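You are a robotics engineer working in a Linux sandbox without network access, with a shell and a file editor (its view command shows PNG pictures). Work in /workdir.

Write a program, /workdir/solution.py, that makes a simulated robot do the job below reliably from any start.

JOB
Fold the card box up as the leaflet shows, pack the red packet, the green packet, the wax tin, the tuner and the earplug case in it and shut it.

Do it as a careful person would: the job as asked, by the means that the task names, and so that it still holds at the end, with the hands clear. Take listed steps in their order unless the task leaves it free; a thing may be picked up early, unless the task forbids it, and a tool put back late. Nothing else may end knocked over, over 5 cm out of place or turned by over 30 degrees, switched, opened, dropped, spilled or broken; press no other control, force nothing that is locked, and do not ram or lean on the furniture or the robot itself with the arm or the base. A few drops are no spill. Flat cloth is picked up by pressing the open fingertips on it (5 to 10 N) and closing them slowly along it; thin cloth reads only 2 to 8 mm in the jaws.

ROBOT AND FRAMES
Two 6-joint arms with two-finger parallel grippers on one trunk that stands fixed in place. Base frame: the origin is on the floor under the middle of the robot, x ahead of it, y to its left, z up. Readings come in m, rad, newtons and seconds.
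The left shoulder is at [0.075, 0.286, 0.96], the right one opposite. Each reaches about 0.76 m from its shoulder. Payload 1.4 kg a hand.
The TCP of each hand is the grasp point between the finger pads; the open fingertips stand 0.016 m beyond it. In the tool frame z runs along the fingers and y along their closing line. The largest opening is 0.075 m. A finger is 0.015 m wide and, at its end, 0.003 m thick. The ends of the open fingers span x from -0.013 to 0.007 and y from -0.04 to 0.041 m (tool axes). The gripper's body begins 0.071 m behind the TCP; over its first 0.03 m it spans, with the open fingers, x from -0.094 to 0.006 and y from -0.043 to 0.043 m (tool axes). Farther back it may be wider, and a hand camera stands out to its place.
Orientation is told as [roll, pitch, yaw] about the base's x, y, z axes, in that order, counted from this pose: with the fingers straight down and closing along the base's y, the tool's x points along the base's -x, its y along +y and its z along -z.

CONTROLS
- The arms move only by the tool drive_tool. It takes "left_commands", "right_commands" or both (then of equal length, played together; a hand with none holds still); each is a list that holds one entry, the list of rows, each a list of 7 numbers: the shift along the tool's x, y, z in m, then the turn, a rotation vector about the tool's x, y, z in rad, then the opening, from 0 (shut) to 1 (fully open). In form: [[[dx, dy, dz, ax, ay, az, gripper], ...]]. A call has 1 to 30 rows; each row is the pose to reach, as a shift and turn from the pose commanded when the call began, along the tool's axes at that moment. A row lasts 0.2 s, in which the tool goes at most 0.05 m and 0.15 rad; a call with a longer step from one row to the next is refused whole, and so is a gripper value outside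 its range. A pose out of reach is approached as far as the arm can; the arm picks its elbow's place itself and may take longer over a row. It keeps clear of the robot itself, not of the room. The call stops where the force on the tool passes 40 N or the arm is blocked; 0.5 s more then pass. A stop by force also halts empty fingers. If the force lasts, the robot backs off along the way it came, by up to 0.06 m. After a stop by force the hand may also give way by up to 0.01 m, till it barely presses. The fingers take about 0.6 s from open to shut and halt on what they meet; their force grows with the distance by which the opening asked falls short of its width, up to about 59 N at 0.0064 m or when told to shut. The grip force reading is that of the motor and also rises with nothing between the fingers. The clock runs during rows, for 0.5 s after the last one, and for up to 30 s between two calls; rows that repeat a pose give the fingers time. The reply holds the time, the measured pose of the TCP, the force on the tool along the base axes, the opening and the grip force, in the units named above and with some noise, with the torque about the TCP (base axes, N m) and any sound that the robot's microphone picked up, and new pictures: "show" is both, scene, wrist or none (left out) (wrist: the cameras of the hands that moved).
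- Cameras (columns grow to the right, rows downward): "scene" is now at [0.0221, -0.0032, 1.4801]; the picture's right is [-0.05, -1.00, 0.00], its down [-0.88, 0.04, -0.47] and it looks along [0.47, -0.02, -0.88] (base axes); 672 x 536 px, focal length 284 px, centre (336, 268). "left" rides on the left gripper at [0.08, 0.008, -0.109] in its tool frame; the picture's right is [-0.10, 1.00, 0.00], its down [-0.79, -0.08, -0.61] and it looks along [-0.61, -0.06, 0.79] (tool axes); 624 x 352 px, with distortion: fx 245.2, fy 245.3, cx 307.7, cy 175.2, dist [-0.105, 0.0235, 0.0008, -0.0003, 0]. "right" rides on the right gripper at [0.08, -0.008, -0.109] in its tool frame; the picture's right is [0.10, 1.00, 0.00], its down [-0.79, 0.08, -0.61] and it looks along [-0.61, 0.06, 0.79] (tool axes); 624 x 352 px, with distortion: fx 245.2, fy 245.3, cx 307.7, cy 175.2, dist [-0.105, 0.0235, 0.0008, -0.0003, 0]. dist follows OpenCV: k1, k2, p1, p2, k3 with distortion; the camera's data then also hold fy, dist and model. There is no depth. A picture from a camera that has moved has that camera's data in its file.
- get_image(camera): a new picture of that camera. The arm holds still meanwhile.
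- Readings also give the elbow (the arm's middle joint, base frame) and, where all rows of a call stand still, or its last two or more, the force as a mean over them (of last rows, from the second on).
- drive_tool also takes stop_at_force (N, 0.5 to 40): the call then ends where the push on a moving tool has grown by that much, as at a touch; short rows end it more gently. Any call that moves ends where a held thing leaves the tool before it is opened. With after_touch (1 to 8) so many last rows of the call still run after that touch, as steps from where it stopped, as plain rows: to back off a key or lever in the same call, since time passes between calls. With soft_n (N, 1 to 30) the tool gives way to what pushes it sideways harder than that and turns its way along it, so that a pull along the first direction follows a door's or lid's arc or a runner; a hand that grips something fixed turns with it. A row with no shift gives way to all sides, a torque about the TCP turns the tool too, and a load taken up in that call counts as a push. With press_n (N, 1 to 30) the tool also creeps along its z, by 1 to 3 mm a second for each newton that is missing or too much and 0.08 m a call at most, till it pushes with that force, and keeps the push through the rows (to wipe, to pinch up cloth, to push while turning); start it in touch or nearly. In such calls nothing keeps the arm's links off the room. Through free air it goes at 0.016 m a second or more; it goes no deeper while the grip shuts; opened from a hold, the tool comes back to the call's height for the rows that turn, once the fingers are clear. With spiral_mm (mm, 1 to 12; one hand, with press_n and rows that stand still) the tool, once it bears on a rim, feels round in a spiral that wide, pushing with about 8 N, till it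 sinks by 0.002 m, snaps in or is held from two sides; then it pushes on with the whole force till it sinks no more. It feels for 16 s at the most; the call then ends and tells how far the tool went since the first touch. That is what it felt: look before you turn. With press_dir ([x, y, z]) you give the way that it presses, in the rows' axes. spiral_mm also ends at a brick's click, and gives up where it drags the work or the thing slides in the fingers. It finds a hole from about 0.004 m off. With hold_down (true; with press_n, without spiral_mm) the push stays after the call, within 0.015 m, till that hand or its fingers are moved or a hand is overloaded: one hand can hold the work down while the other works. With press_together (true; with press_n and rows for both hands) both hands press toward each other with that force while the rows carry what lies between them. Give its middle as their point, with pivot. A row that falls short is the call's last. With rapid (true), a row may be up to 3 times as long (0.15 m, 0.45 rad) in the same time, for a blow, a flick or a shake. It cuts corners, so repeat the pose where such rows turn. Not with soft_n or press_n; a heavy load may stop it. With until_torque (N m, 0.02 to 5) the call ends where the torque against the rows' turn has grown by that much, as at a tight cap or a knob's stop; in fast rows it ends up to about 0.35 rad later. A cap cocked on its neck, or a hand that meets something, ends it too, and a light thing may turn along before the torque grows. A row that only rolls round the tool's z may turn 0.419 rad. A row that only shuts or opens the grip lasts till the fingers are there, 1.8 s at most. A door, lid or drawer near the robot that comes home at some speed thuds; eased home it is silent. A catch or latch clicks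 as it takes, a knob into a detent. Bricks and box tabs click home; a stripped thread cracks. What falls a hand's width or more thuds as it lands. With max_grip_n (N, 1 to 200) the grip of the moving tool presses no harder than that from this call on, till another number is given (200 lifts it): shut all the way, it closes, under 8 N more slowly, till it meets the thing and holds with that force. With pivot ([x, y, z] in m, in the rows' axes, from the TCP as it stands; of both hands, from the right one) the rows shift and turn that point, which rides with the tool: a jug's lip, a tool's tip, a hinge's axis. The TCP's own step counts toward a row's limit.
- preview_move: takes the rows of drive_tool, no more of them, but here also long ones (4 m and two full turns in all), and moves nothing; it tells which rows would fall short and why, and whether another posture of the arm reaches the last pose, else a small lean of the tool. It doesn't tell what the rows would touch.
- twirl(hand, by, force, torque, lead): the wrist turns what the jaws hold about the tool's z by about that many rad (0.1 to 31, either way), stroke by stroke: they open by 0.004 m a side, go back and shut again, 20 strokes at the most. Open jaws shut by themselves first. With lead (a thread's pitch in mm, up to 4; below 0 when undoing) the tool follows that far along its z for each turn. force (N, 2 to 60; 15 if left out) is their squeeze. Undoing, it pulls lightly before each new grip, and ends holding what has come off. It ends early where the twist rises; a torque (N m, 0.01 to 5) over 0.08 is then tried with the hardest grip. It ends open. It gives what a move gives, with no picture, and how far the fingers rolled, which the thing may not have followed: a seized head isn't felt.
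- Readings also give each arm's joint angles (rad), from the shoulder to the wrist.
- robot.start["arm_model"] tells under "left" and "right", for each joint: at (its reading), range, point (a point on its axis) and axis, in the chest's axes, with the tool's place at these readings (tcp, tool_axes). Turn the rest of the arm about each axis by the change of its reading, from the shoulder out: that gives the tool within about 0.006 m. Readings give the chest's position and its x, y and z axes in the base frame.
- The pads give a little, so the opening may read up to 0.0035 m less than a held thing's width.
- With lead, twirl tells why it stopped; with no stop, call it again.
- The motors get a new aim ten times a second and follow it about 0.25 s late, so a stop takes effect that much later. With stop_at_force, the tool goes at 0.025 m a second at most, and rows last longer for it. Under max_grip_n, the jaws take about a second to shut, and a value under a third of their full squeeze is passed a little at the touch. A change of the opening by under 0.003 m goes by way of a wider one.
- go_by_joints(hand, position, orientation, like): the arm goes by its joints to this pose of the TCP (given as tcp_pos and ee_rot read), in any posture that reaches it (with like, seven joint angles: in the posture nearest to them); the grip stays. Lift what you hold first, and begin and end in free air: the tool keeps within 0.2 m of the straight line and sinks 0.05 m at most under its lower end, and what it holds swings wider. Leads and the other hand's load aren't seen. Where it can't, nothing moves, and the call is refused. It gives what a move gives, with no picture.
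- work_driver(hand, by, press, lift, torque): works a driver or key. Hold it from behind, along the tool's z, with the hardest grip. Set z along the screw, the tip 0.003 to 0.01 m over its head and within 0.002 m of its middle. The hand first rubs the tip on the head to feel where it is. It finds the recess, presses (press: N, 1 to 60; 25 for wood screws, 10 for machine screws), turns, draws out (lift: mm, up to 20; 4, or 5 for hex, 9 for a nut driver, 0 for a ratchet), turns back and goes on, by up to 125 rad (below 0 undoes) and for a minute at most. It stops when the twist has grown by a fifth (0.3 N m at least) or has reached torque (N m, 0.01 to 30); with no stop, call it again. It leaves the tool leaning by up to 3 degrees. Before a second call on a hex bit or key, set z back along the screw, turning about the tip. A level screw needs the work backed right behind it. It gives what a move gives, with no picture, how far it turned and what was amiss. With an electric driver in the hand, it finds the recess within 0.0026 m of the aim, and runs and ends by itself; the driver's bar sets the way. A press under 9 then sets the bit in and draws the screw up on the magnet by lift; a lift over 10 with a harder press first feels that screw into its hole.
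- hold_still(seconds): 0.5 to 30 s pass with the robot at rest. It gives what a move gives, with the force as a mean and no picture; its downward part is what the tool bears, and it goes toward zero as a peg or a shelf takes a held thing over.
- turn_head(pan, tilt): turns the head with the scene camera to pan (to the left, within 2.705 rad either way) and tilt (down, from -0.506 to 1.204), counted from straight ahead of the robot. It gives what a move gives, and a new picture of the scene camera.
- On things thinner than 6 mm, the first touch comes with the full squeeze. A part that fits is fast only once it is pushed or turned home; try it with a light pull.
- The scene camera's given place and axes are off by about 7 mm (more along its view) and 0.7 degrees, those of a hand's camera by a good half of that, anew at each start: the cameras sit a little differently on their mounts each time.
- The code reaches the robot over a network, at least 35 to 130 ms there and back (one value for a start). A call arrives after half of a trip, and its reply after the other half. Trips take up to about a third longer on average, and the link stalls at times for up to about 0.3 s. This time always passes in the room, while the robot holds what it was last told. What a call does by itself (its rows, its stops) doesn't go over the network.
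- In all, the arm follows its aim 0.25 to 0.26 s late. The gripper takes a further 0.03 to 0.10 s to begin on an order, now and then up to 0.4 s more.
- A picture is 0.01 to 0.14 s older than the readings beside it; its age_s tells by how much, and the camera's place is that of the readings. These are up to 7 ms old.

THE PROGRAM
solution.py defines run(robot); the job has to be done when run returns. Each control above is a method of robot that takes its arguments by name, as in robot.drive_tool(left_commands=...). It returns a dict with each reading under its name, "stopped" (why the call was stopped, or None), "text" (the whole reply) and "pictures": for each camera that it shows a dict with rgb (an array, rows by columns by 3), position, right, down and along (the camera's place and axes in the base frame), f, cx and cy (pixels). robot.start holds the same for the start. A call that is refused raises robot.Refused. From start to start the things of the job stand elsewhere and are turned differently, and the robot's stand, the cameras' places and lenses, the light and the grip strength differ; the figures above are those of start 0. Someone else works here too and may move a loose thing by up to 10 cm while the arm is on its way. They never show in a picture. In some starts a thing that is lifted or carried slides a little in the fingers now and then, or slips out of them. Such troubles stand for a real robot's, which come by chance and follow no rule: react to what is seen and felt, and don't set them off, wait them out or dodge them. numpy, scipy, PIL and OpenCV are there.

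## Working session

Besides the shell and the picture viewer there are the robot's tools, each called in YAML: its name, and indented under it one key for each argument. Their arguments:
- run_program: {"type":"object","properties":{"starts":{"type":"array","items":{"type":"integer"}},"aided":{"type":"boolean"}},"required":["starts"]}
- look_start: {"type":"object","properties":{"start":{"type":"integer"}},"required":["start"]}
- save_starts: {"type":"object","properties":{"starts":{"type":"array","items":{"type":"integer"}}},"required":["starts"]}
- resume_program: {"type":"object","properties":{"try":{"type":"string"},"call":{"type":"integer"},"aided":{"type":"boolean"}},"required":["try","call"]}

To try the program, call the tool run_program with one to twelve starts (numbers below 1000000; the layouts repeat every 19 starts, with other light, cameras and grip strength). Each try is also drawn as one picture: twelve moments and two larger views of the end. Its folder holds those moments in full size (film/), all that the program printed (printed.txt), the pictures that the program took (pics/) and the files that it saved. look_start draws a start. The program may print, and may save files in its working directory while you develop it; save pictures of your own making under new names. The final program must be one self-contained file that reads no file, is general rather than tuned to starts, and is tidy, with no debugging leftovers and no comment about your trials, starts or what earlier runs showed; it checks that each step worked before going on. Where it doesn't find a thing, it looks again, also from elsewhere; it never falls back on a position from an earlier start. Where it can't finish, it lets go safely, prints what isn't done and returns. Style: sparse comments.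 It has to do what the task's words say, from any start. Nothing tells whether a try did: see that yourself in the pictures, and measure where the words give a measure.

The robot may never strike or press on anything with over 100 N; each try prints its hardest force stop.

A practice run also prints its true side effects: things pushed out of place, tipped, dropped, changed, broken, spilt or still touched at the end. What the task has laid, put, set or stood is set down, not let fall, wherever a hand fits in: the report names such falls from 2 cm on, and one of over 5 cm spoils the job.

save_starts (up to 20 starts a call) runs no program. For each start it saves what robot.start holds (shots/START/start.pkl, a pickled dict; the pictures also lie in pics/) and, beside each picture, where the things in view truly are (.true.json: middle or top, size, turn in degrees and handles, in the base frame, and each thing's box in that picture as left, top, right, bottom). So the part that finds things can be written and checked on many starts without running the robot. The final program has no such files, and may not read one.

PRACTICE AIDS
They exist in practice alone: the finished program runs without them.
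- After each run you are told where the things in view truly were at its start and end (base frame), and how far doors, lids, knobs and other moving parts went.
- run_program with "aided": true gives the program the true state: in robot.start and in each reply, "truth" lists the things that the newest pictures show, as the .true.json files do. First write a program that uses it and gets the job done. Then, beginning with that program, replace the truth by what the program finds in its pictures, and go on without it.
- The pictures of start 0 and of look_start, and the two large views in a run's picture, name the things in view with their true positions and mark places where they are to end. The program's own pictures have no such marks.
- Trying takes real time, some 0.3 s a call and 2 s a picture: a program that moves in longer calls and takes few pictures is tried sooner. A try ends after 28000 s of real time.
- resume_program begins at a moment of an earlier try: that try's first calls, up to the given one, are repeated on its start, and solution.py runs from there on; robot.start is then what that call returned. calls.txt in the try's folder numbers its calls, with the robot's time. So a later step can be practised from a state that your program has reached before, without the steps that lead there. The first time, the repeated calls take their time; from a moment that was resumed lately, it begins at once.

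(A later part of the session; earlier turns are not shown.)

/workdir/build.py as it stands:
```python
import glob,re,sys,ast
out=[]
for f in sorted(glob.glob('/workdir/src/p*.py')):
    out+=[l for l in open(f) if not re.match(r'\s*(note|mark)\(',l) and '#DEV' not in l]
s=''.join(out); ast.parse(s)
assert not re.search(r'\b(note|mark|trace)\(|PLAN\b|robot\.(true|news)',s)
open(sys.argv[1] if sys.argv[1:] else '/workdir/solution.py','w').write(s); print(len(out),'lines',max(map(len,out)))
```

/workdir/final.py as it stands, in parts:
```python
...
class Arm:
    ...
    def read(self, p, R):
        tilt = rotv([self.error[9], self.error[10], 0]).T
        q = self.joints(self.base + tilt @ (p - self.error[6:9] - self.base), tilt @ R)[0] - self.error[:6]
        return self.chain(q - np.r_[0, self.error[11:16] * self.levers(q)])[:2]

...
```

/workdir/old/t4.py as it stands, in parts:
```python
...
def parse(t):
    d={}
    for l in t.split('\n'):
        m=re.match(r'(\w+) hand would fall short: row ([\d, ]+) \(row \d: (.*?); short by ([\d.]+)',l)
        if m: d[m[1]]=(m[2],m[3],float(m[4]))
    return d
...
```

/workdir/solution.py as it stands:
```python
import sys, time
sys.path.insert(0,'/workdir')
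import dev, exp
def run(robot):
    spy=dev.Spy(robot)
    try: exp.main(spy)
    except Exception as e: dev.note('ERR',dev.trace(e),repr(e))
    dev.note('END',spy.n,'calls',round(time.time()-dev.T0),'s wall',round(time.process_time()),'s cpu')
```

```bash
cd /workdir && cat src/p3_box.py src/p4_vision.py
```

```text
def mirrored(half):
    return half + [(-x, y) for x, y in half[::-1]]


def panel_table():
    """Each panel of the blank: parent, a point on its crease, the way it lies from there, outline (mm)."""
    table = {
        'floor': (None, (0, 0), (0, 1), mirrored([(91.5, -71.5), (91.5, 71.5)])),
        'front': ('floor', (0, -71.5), (0, -1), mirrored([(89.5, -116.5), (89.5, -71.5)])),
        'top': ('front', (0, -116.5), (0, -1), mirrored([(89, -123.5), (89, -116.5)])),
        'inner': ('top', (0, -123.5), (0, -1), mirrored(
            [(33, -166), (36, -169), (65, -169), (68, -166), (86.5, -166), (89, -123.5)])),
        'back': ('floor', (0, 71.5), (0, 1), mirrored([(89.5, 71.5), (89.5, 116.5)])),
        'lid': ('back', (0, 116.5), (0, 1), mirrored([(86.5, 116.5), (86.5, 249.5)])),
        'flap': ('lid', (0, 249.5), (0, 1), mirrored([(83, 249.5), (69, 287)]))}
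    for s, side in ((1, 'right'), (-1, 'left')):
        for name, parent, (x, y), (u, v), outline in (
                ('side', 'floor', (91.5, 0), (1, 0), [(91.5, -68.5), (136.5, -68.5), (136.5, 68.5), (91.5, 68.5)]),
                ('front ear', side + ' side', (115, -68.5), (0, -1),
                 [(94.5, -126.5), (125.5, -126.5), (135, -107), (135, -68.5), (94.5, -68.5)]),
                ('back ear', side + ' side', (115, 68.5), (0, 1),
                 [(94.5, 68.5), (135, 68.5), (135, 101), (123.5, 120.7), (94.5, 120.7)]),
                ('wing', 'lid', (86.5, 190), (1, 0),
                 [(86.5, 121), (100, 129), (110, 140), (118, 152), (124.5, 167), (124.5, 229), (86.5, 242.7)])):
            table[f'{side} {name}'] = (parent, (s * x, y), (s * u, v), [(s * a, b) for a, b in outline[::s]])
    return {name: (parent, vec(*at, 0) / 1000, vec(*way, 0), np.array(outline) / 1000)
            for name, (parent, at, way, outline) in table.items()}


PANELS = panel_table()
CARD = 0.003


def edge_points(name, step=0.005):
    """Points on a panel's free edges and on its crease: place, outward way, whether on the crease."""
    parent, at, way, outline = PANELS[name]
    rows = []
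    for a, b in zip(outline, np.roll(outline, -1, 0)):
        length, along = np.linalg.norm(b - a), unit(b - a)
        out = vec(along[1], -along[0], 0)
        if any(p == name and w @ out > 0.999 for p, _, w, _ in PANELS.values()):
            continue
        crease = parent is not None and way @ out < -0.999
        rows += [[*(a + along * s), 0, *out, crease] for s in np.arange(0.003, length - 0.002, step)]
    return np.array(rows).reshape(-1, 7)


def lineage(name):
    return [name] + lineage(PANELS[name][0]) if name else []


EDGES = {name: edge_points(name) for name in PANELS}
BOUNDS = {name: ConvexHull(panel[3]).equations for name, panel in PANELS.items()}
HANGS_ON = {name: np.array([name in lineage(other) for other in PANELS]) for name in PANELS}


class Box:
    """Where the floor lies (x, y in m; yaw in degrees) and how far each crease is folded (degrees)."""

    def __init__(self, x, y, yaw, **folds):
        self.state = {'x': x, 'y': y, 'yaw': yaw, **dict.fromkeys(PANELS, 0.0), **folds}
        self.frames = {'floor': (vec(x, y, TABLE + CARD / 2), rz(yaw))}

    def __getitem__(self, key):
        return self.state[key]

    def changed(self, changes):
        return Box(**{**self.state, **changes})

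    @property
    def place(self):
        return vec(self['x'], self['y'], self['yaw'])

    def rim(self):
        """Points along the free edges, in the floor's frame."""
        home = self.changed({'x': 0, 'y': 0, 'yaw': 0})
        frames = ((home.frame(name), e[e[:, 6] == 0, :3]) for name, e in EDGES.items())
        return np.vstack([points @ R.T + p for (p, R), points in frames])[::7]

    def frame(self, name='floor'):
        """Shift and turn that take a panel from the flat blank to where it is."""
        if name not in self.frames:
            parent, at, way, _ = PANELS[name]
            (p, R), fold = self.frame(parent), rotv(cross(way, UP) * np.radians(self[name]))
            self.frames[name] = p + R @ (at - fold @ at), R @ fold
        return self.frames[name]

    def corners(self, name):
        p, R = self.frame(name)
        return PANELS[name][3] @ R[:, :2].T + p

    def motion(self, key, points, panels):
        """How points on these panels move as one figure of the state grows."""
        if key in ('x', 'y'):
            return np.eye(3)['xy'.index(key)]
        if key == 'yaw':
            return np.radians(np.cross(UP, points - self.at(0, 0, 0)))
        (p, R), (_, at, way, _) = self.frame(key), PANELS[key]
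        return np.radians(np.cross(R @ cross(way, UP), points - p - R @ at)) * HANGS_ON[key][panels, None]

    def at(self, x, y, z):
        """A point given in mm from the floor's middle, z from the table."""
        return vec(self['x'], self['y'], TABLE) + rz(self['yaw']) @ vec(x, y, z) / 1000

    def edges(self, eye):
        """Edge points seen from a place: point, outward way, way along, whether a crease, whether on the outline, panel."""
        parts = []
        for i, (name, e) in enumerate(EDGES.items()):
            p, R = self.frame(name)
            face = np.tile(R[:, 2] * np.sign((eye - p) @ R[:, 2]) * CARD / 2, (len(e), 1))
            parts.append((e[:, :3] @ R.T + p + face, face, e[:, 3:6] @ R.T, e[:, [4, 3, 5]] * [-1, 1, 1] @ R.T, e[:, 6] > 0, np.full(len(e), i)))
        points, face, out, along, crease, panel = map(np.concatenate, zip(*parts))
        seen = self.depth(eye, points) > 1 - 0.004 / np.linalg.norm(points - eye, axis=1)
        behind = 2 * face * ((((eye - points) * out).sum(1) > 0) & (points[:, 2] > TABLE + 1.5 * CARD))[:, None]
        outline = np.isinf(self.depth(eye, points - behind + 0.008 * out)) & ~crease
        return [part[seen] for part in (points - behind * outline[:, None], out, along, crease, outline, panel)]

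    def depth(self, eye, points):
        """How far along the rays from the eye to these points the card is met first."""
        nearest = np.full(len(points), np.inf)
        for name in PANELS:
            p, R = self.frame(name)
            start, rays = (eye - p) @ R, (points - eye) @ R
            t = -start[2] / (rays[:, 2] + 1e-12)
            met = (start + t[:, None] * rays) * [1, 1, 0] + UP
            hit = ((BOUNDS[name] @ met.T).max(0) < 0) & (t > 0)
            nearest[hit] = np.minimum(nearest[hit], t[hit])
        return nearest


class View:
    """A picture with its camera."""

    def __init__(self, picture):
        self.eye = vec(*picture['position'])
        self.axes = Rotation.from_matrix(np.c_[picture['right'], picture['down'], picture['along']]).as_matrix()
        self.focal = vec(picture['f'], picture.get('fy', picture['f']))
        self.centre = vec(picture['cx'], picture['cy'])
        self.lens = picture.get('dist', np.zeros(5))
        self.rgb = cv2.GaussianBlur(picture['rgb'].astype(np.float32), (0, 0), 0.6)
        self.light = self.rgb.sum(2)
        self.brown = (self.rgb[..., 0] - self.rgb[..., 2]) / (self.light + 30)
        self.hidden = np.zeros_like(self.light)

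    def project(self, points, nudge=np.zeros(6)):
        local = (points - self.eye - nudge[:3]) @ (rotv(nudge[3:]) @ self.axes)
        depth = np.maximum(local[..., 2], 0.01)
        x, y = local[..., 0] / depth, local[..., 1] / depth
        k1, k2, p1, p2 = self.lens[:4]
        r2 = x * x + y * y
        gain = 1 + k1 * r2 + k2 * r2 * r2
        return self.centre + self.focal * np.stack([x * gain + 2 * p1 * x * y + p2 * (r2 + 2 * x * x),
                                                    y * gain + p1 * (r2 + 2 * y * y) + 2 * p2 * x * y], -1)

    def shift(self, nudge):
        self.eye, self.axes = self.eye + nudge[:3], rotv(nudge[3:]) @ self.axes

    def sees(self, pixels):
        inside = (pixels > 3).all(-1) & (pixels < vec(*self.light.shape[::-1]) - 4).all(-1)
        return inside & (sample(self.hidden, pixels) < 0.01)

    def hide(self, spheres):
        for *centre, radius in spheres:
            depth = (centre - self.eye) @ self.axes[:, 2]
            if depth > 0.1:
                cv2.circle(self.hidden, np.int32(self.project(vec(*centre)).clip(-9999, 9999)), int(self.focal[0] * (radius + 0.012) / depth), 1, -1)

    def shade(self):
        return np.dstack([np.log(self.light + 20), 4 * self.brown])

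    def ridges(self):
        return edge_field(self.shade)

    def plan(self, image, low, high, step, z):
        """The picture laid on a level plane; rows run along x and columns along y."""
        x, y = np.meshgrid(np.arange(low[0], high[0], step), np.arange(low[1], high[1], step), indexing='ij')
        return sample(image, self.project(np.stack([x, y, np.full_like(x, z)], -1)))


def sample(image, pixels):
    grid = np.clip(pixels, -9, 9999).astype(np.float32).reshape(len(pixels), -1, 2)
    found = cv2.remap(image, grid[..., 0], grid[..., 1], cv2.INTER_LINEAR, borderMode=cv2.BORDER_REPLICATE)
    return found.reshape(pixels.shape[:-1] + image.shape[2:])


def edge_field(shade):
    """For each pixel, how surely it lies on an edge, as a vector at twice that edge's angle."""
    shade = shade - 0.8 * cv2.GaussianBlur(shade, (0, 0), 4)
    u, v = (cv2.Sobel(shade, -1, *order, scale=1 / 8) for order in ((1, 0), (0, 1)))
    strongest = cv2.dilate((u * u + v * v).sum(2), np.ones((5, 5))) + 0.018 ** 2
    return np.dstack([(u * u - v * v).sum(2), (2 * u * v).sum(2)]) / strongest[..., None]


def find_outline(view, box, turns, pull=0.0):
    """Match the box's outline on the whole table, with a pull toward its last place; gives the box and a score."""
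    step, low, half = 0.005, vec(-0.1, -0.5), 64
    brown = view.plan(view.brown, low, (1.0, 0.9), step, TABLE)
    table, card = np.percentile(brown[80:150, 70:190], (20, 90))
    mask = np.clip((brown - table) / (card - table), 0, 1).astype(np.float32)
    mask[view.plan(view.hidden, low, (1.0, 0.9), step, TABLE) > 0] = 0.5
    places = low + (np.moveaxis(np.indices(np.subtract(mask.shape, 2 * half)), 0, -1) + half) * step
    handicap, best = pull * np.linalg.norm(places - box.place[:2], axis=2), (-np.inf, None)
    for turn in turns:
        turned, shape = box.changed({'yaw': box['yaw'] + turn}), np.zeros((2 * half + 1, 2 * half + 1), np.float32)
        for name in PANELS:
            rays = turned.corners(name) - view.eye
            corners = (view.eye + rays * (TABLE - view.eye[2]) / rays[:, 2:])[:, :2] - box.place[:2]
            cv2.fillPoly(shape, [np.int32(np.round((corners / step + half)[:, ::-1] * 16))], 1, shift=4)
        ring = cv2.dilate(shape, np.ones((7, 7))) - shape
        _, score, _, (j, i) = cv2.minMaxLoc(cv2.matchTemplate(mask, shape / shape.sum() - ring / ring.sum(), cv2.TM_CCORR) - handicap)
        if score > best[0]:
            best = score, turned.changed(dict(zip('xy', places[i, j])))
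    return best[::-1]


def edges_in(view, box):
    """The box's edges that a camera sees, with their pixels, outward normals and lengths in the picture."""
    points, out, along, crease, outline, panel = box.edges(view.eye)
    pixels = view.project(points)
    run = view.project(points + 0.001 * along) - pixels
    normal = unit(run[:, ::-1] * [1, -1] + 1e-9)
    normal *= np.sign(((view.project(points + 0.001 * out) - pixels) * normal).sum(1))[:, None]
    return points, outline, crease, panel, pixels, normal, np.linalg.norm(run, axis=1)


def match_edges(view, box, reach):
    """Seek the box's edges and creases in the picture, within reach pixels of where they should be."""
    points, outline, crease, panel, pixels, normal, _ = edges_in(view, box)
    lines = pixels[:, None] + normal[:, None] * np.arange(-reach - 2, reach + 2.1, 0.25)[None, :, None]
    light = np.log(sample(view.light, lines) + 1)
    fall = -gaussian_filter1d(sample(view.brown, lines), 4, order=1, mode='nearest') / 0.004
    dip = gaussian_filter1d(light, 8, order=2, mode='nearest', truncate=8) / 0.00025
    change = np.hypot(gaussian_filter1d(light, 3, order=1, mode='nearest') / 0.008, fall)
    flat = points[:, 2] < TABLE + 1.5 * CARD
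    flat &= ~crease | (np.abs([box[name] for name in PANELS])[panel] < 30)
    score = np.where(flat[:, None], np.where(crease[:, None], dip, fall), change)[:, 8:-8]
    best, each = score.argmax(1), np.arange(len(score))
    found = lines[each, best + 8]
    good = (score[each, best] > 1) & (best > 0) & (best < score.shape[1] - 1) & view.sees(found) & view.sees(pixels)
    good &= np.where(crease, flat & (reach <= 10), outline | (reach <= 4))
    return points[good], found[good], normal[good], panel[good]


def align_camera(view, box, shift, turn, reaches):
    """Correct the camera by the flat blank; returns the covariance of its pose, or None."""
    for reach in reaches:
        points, found, normal, _ = match_edges(view, box, reach)
        if len(points) < 60:
            return None
        fit = least_squares(lambda n: np.r_[((view.project(points, n) - found) * normal).sum(1), n[:3] / shift, n[3:] / turn],
                            np.zeros(6), loss='cauchy', f_scale=reach / 6, x_scale=0.02)
        view.shift(fit.x)
    if np.median(np.abs(fit.fun)) > 0.5 or len(points) < 150:
        return None
    return np.linalg.inv(fit.jac.T @ fit.jac)


def swing_camera(view, box):
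    """Turn a badly known camera roughly onto the blank."""
    points, out, _, _, keep, _ = box.edges(view.eye)
    inner, outer = (points - 0.01 * out)[keep], (points + 0.01 * out)[keep]

    def contrast(nudge):
        a, b = view.project(inner, nudge), view.project(outer, nudge)
        return ((sample(view.brown, a) - sample(view.brown, b)) * (view.sees(a) & view.sees(b))).sum()
    turns = np.radians(np.arange(-12, 12.1, 1.5))
    view.shift(max((np.r_[0, 0, 0, view.axes @ [a, b, 0]] for a in turns for b in turns), key=contrast))


def gripper_mask(views):
    """The pixels that stay dark in all of a hand's pictures."""
    light = np.median([v.light / np.median(v.light[:150]) for v in views], 0)
    dark = light < (np.percentile(light[170:, 200:420], 25) + np.median(light[60:110, 220:400])) / 2
    _, parts = cv2.connectedComponents(dark.astype(np.uint8))
    gripper = parts == np.bincount(parts[-50:, 225:400][dark[-50:, 225:400]], minlength=1).argmax()
    return cv2.dilate(cv2.morphologyEx(gripper.astype(np.float32), cv2.MORPH_CLOSE, np.ones((25, 25))), np.ones((9, 9)))


def survey_poses(arm, box, count):
    """Varied poses from which the hand's camera sees much of the blank."""
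    rng, found = np.random.default_rng(0), []
    for _ in range(1500):
        target = box.at(rng.uniform(-70, 70), rng.uniform(-110, 130), 0)
        R = rz(arm.bearing(target)) @ ry(rng.uniform(-40, 25)) @ rx(rng.uniform(-45, 45)) @ rz(rng.uniform(-100, 100)) @ DOWN
        look, camera = R @ [-0.61, 0, 0.79], R @ [0.08, 0, -0.109]
        p = target + look * (rng.uniform(0.08, 0.13) + camera[2]) / min(look[2], -0.1) - camera
        if look[2] < -0.55 and arm.joints(p, R)[1] > 0.25 and arm.room(p, R) > 0.045:
            found.append((p, R, OPENING))
            if len(found) == 80:
                break
    if len(found) < count:
        raise Trouble(f'the {arm.name} hand cannot look at the blank')
    joints = np.array([arm.joints(p, R)[0] for p, R, _ in found]) * [1.5, 1.5, 1, 1, 1, 0.6]
    chosen = [0]
    while len(chosen) < count:
        chosen.append(np.linalg.norm(joints[:, None] - joints[chosen], axis=2).min(1).argmax())
    return [found[i] for i in sorted(chosen, key=lambda i: joints[i, 5])]


def fit_arm(arm, sightings):
    """The errors of an arm that explain where its camera was seen to be; strays are left out."""
    def misfit(error):
        parts = [(error - arm.PRIOR) / arm.SPREAD]
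        for q, levers, eye, axes, weight in sightings:
            p, R = arm.camera(*arm.placed(q, levers, error), error)
            parts.append(weight @ np.r_[p - eye, cv2.Rodrigues(R @ axes.T)[0][:, 0]])
        return np.concatenate(parts)
    error = arm.error
    while len(sightings) >= 4:
        fit = least_squares(misfit, error, x_scale=0.01, ftol=1e-3)
        error, off = fit.x, np.sqrt((fit.fun[len(error):].reshape(-1, 6) ** 2).mean(1))
        if off.max() < 2.5:
            note('cal', arm.name, len(off), off.mean(), 'off', np.degrees(fit.x[:6]), 'base', fit.x[6:9] * 1e3, 'sag', fit.x[11:16] * 100, 'cam', fit.x[16:19] * 1e3)
            return error, len(sightings)
        del sightings[off.argmax()]
    raise Trouble(f'the {arm.name} camera does not make out the blank')


def calibrate(hands, h, box):
    """Find an arm's errors from its camera's pictures of the flat blank."""
    arm, shots = hands.arms[h], []
    for pose in survey_poses(arm, box, 11):
        with contextlib.suppress(Trouble):
            hands.travel(h, pose, wait=2)
            shots.append((hands.picture(h), *hands.reading(h)))
    if len(shots) < 6:
        raise Trouble(f'the {h} hand cannot look at the blank')
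    arm.hidden = gripper_mask([view for view, _, _ in shots])
    for rough in (True, False):
        sightings = []
        for view, p, R in shots:
            view.hidden, (view.eye, view.axes) = arm.hidden, hands.camera(h, p, R)
            if rough:
                swing_camera(view, box)
            spread = align_camera(view, box, 0.02, 0.1, (24, 16, 10, 6, 4) if rough else (10, 6, 4, 3))
            if spread is not None:
                q = arm.joints(p, R)[0]
                weight = np.linalg.inv(np.linalg.cholesky(spread + np.diag([0.0005] * 3 + [0.0015] * 3) ** 2))
                sightings.append((q, arm.levers(q), view.eye, view.axes, weight))
        arm.error, count = fit_arm(arm, sightings)
    if count < 7:
        raise Trouble(f'the pictures of the {h} camera disagree')
```

```bash
cd /workdir && cat src/p4b_track.py src/p5b_push.py; python build.py; python -m pyflakes solution.py 2>&1 | head; python - <<'E'
import ast,re
s=open('/workdir/solution.py').read()
t=ast.parse(s)
names=[n.name for n in ast.walk(t) if isinstance(n,(ast.FunctionDef,ast.ClassDef))]
for n in t.body:
    if isinstance(n,ast.Assign):
        names+=[x.id for tg in n.targets for x in ast.walk(tg) if isinstance(x,ast.Name)]
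    if isinstance(n,(ast.Import,ast.ImportFrom)): names+=[a.asname or a.name for a in n.names]
print([n for n in names if len(re.findall(r'\b'+n+r'\b',s))<2])
print([l for l in s.split('\n') if '#' in l])
E
```

```text
PLACE = ['x', 'y', 'yaw']


def refine(views, box, spreads, reaches):
    """Fit the box's state to the edges in the pictures; spreads tells how far each figure may be off."""
    keys, start = list(spreads), box
    scale = vec(*spreads.values())
    for reach in reaches:
        rows, gaps = [], []
        for view in views:
            points, found, normal, panel = match_edges(view, box, reach)
            pixels = view.project(points)
            rows.append(np.array([((view.project(points + 1e-3 * box.motion(key, points, panel)) - pixels) * normal).sum(1)
                                  for key in keys]).T * 1e3 * scale)
            gaps.append(((found - pixels) * normal).sum(1))
        rows, gaps, step = np.vstack(rows), np.concatenate(gaps), np.zeros(len(keys))
        moved = vec(*(box[key] - start[key] for key in keys)) / scale
        for width in (reach / 2, reach / 4, reach / 6):
            weight = 1 / (1 + ((gaps - rows @ step) / width) ** 2)
            step = np.linalg.solve(rows.T * weight @ rows + np.eye(len(keys)), rows.T @ (weight * gaps) - moved)
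        box = box.changed({key: box[key] + by for key, by in zip(keys, step * scale)})
    return box


def silhouette(view, box):
    shape = np.zeros(view.light.shape, np.uint8)
    for name in PANELS:
        cv2.fillConvexPoly(shape, np.int32(view.project(box.corners(name)).clip(-2000, 2000) * 16), 1, shift=4)
    return shape


def card_map(view, box):
    """From 1 where the picture has the card's colour to -1 where it has not."""
    shape = silhouette(view, box)
    near = (cv2.dilate(shape, np.ones((41, 41))) > 0) & (view.hidden == 0)
    table, card = np.percentile(view.brown[near], (15, 80)) if near.any() else (0, 1)
    level = (view.brown - table) / (card - table + 1e-6)
    return np.clip(np.minimum(4 * level - 2, 9 - 4 * level), -1, 1) * (view.hidden == 0)


def support(views, maps, box):
    """How well the pictures bear out the box's edges and outline."""
    total = sum(0.06 * cards[silhouette(view, box) > 0].sum() for view, cards in zip(views, maps))
    for view in views:
        _, _, crease, _, pixels, normal, length = edges_in(view, box)
        (u, v), (a, b) = normal.T, sample(view.ridges, pixels).T
        total += ((np.maximum(0, a * (u * u - v * v) + b * 2 * u * v) - 0.25) * np.sqrt(np.minimum(length, 0.7)))[view.sees(pixels) & ~crease].sum()
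    return total


def track(views, box, unsure, loose):
    """The box as the pictures show it; unsure creases may stand at any angle, loose ones may have given a little."""
    place = {'x': 0.01, 'y': 0.01, 'yaw': 3}
    found = find_outline(views[0], box, range(-30, 31, 3), 1.0)[0]
    maps = [card_map(view, found) for view in views[:2]]
    box = max((refine(views[:1], guess, place, (6, 4, 3)) for guess in (box, found)), key=lambda guess: support(views, maps, guess))
    for name in sorted(unsure, key=lambda name: len(lineage(name))) * (1 + (len(unsure) > 1)):
        angles = np.r_[box[name], np.arange(0, 94, 2) if name in ('back', 'lid') else np.arange(0, 118, 4)]
        scores = [support(views, maps, box.changed({name: angle})) - min(7, 0.3 * abs(angle - box[name])) for angle in angles]
        box = refine(views, box.changed({name: angles[np.argmax(scores)]}), {**place, name: 5}, (3,))
    for name in loose:
        give = max(range(-30, 19, 6), key=lambda by: support(views, maps, box.changed({name: box[name] + by})) - 12 * (by != 0))
        box = box.changed({name: box[name] + give})
    return refine(views, box, {**place, **dict.fromkeys(loose, 0.25), **dict.fromkeys(unsure, 4)}, (4, 3, 2))


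class Clutter:
    """How far each place of the table is from the other things on it."""

    LOW, HIGH, STEP = vec(0.0, -0.5), vec(1.0, 0.8), 0.005

    def __init__(self, view, box):
        shade = np.log(view.rgb + 25)
        busy = cv2.morphologyEx(shade, cv2.MORPH_GRADIENT, np.ones((3, 3))).max(2)
        taken = np.uint8(view.plan(busy, self.LOW, self.HIGH, self.STEP, TABLE) > 0.25)
        card = np.zeros_like(taken)
        for _, _, _, outline in PANELS.values():
            cv2.fillPoly(card, [np.int32(self.cells(np.array([box.at(x, y, 0) for x, y in outline * 1000])))], 1)
        taken[cv2.dilate(card, np.ones((7, 7))) > 0] = 0
        taken[:int(TABLE_FROM / self.STEP)] = 0
        self.distance = cv2.distanceTransform(1 - taken, cv2.DIST_L2, 5) * self.STEP

    def cells(self, points):
        return ((points[..., :2] - self.LOW) / self.STEP)[..., ::-1]

    def gap(self, points):
        i, j = (np.clip(np.int32((points[..., k] - self.LOW[k]) / self.STEP), 0, n - 1) for k, n in enumerate(self.distance.shape))
        return self.distance[i, j]

    def crowding(self, places, rim):
        """How much of an outline lies on or near other things when the box is at these places."""
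        return np.maximum(0, 1 - self.gap(spread_out(places, rim)) / 0.02).mean(-1)


def spread_out(places, points):
    """Points of the box's frame on the table, for each row of x, y and yaw."""
    flat = (points[..., 0] + 1j * points[..., 1]) * np.exp(1j * np.radians(places[..., 2:]))
    return places[..., None, :2] + np.stack([flat.real, flat.imag], -1)


def pushes():
    """Ways to push the flat blank by an edge: the spot, the way inward, and the places it then goes through."""
    balance, gyration, found = vec(0, 0.054, 0), 0.132, []
    spots = [((136.5, y), (-1, 0)) for y in (-88, -45, 0, 45, 85)] + [((124.5, 200), (-1, 0)), ((87.5, -148), (-1, 0))]
    spots += [((x, 287), (0, -1)) for x in (12, 50)] + [((x, -167), (0, 1)) for x in (12, 50)]
    for (at, way), s, skew, length in itertools.product(spots, (1, -1), (-0.18, 0.18), (0.025, 0.05, 0.08, 0.12, 0.17, 0.22)):
        spot, inward = vec(s * at[0], at[1], 0) / 1000, vec(s * way[0], way[1], 0)
        force = inward + skew * cross(UP, inward)
        spin = cross(spot - balance, force)[2] / gyration ** 2
        pole = balance + cross(UP, force) / spin
        turns = np.linspace(0, np.degrees(length / np.linalg.norm(spot - pole)) * np.sign(spin), 5)
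        found.append((spot, inward, [[*(pole - rz(a) @ pole)[:2], a] for a in turns]))
    return [np.array(part) for part in zip(*found)]


def plan_push(arm, box, clutter):
    """The first of up to three pushes that bring the blank to its first station, as the fingertip's path."""
    spots, inward, steps = pushes()
    places, costs, firsts, best = box.place[None], np.zeros(1), None, (np.inf, 0)
    for _ in range(3):
        ways = np.concatenate([spread_out(places[:, None], steps), places[:, None, None, 2:] + steps[..., 2:]], -1)
        tips = spread_out(ways[:, :, [0, 0, 1, 2, 3, 4]], (spots[:, None] - inward[:, None] * np.c_[[0.022] + [0.004] * 5])[:, :, None])[..., 0, :]
        reach = np.linalg.norm(tips - arm.root[:2], axis=-1)
        barred = (reach < 0.21) | (reach > 0.57) | (tips[..., 0] < TABLE_FROM) | (clutter.gap(tips) < 0.025)
        barred = barred.any(-1) | ((reach[..., 1:] > 0.46) & (np.diff(reach) > 0.4 * np.linalg.norm(np.diff(tips, axis=2), axis=-1))).any(-1)
        cost = costs[:, None] + 1 + 100 * barred + 25 * clutter.crowding(ways[:, :, 1:], box.rim()).sum(-1)
        cost = (cost + np.maximum(0, np.maximum(200 * (TABLE_FROM + 0.03 - ways[..., 0]), 30 * (ways[..., 1] - 0.3))).max(-1)).ravel()
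        if firsts is None:
            paths, firsts = tips[0], np.arange(len(spots))
        else:
            firsts = np.repeat(firsts, len(spots))
        places = ways[:, :, -1].reshape(-1, 3)
        total = cost + np.interp(off_first_station(arm, places), (0, 0.65, 1.2, 12), (0, 0.5, 10, 55))
        order = np.argsort(total)
        best = min(best, (total[order[0]], firsts[order[0]]))
        keep = order[np.sort(np.unique(np.round(places[order] / [0.04, 0.04, 15]), axis=0, return_index=True)[1])[:30]]
        places, costs, firsts = places[keep], cost[keep], firsts[keep]
    note('plan', best[0]); PLAN[:] = [steps[best[1]]]
    if best[0] > 100:
        raise Trouble('the blank cannot be pushed into place')
    return np.c_[paths[best[1]], np.full(6, TABLE)]


def off_first_station(arm, places):
    """How far the left side's crease is from lying along a ray from the arm, in easy reach; up to 1 will do."""
    spot = spread_out(places, vec(-0.0915, 0.02)[None])[..., 0, :] - arm.root[:2]
    bearing = np.degrees(np.arctan2(spot[..., 1], spot[..., 0]))
    return np.linalg.norm([(np.linalg.norm(spot, axis=-1) - 0.335) / 0.048, (bearing + 13) / 19,
                           wrap(places[..., 2] + 92 - bearing) / 17], 4, axis=0)
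PLAN = []  #DEV
1694 lines 154
python3.13: No module named pyflakes
['__getitem__']
['    # joint offsets, base shift, base tilt, sag of the joints, camera shift, camera turn', '# place, heading and lean of a parked hand', '            # After a stop only a move by joints makes the commanded pose known again.', '            # A fingertip on the narrow top strip would leave all of the bend to the next crease.', '        # A crease that has given is soft, and too hard a push then slides off the flap.', '# length and width of each thing to pack, and its place in the box (mm)', '        # Its display may glare, so its rim and sides count most.', '            # The walls hide packed things in part, so only a plain sighting counts for those.']
```

```bash
cd /workdir; ls view pics | head -60
```

```text
pics:

view:
blank.png
m.png
m1.png
m2.png
```

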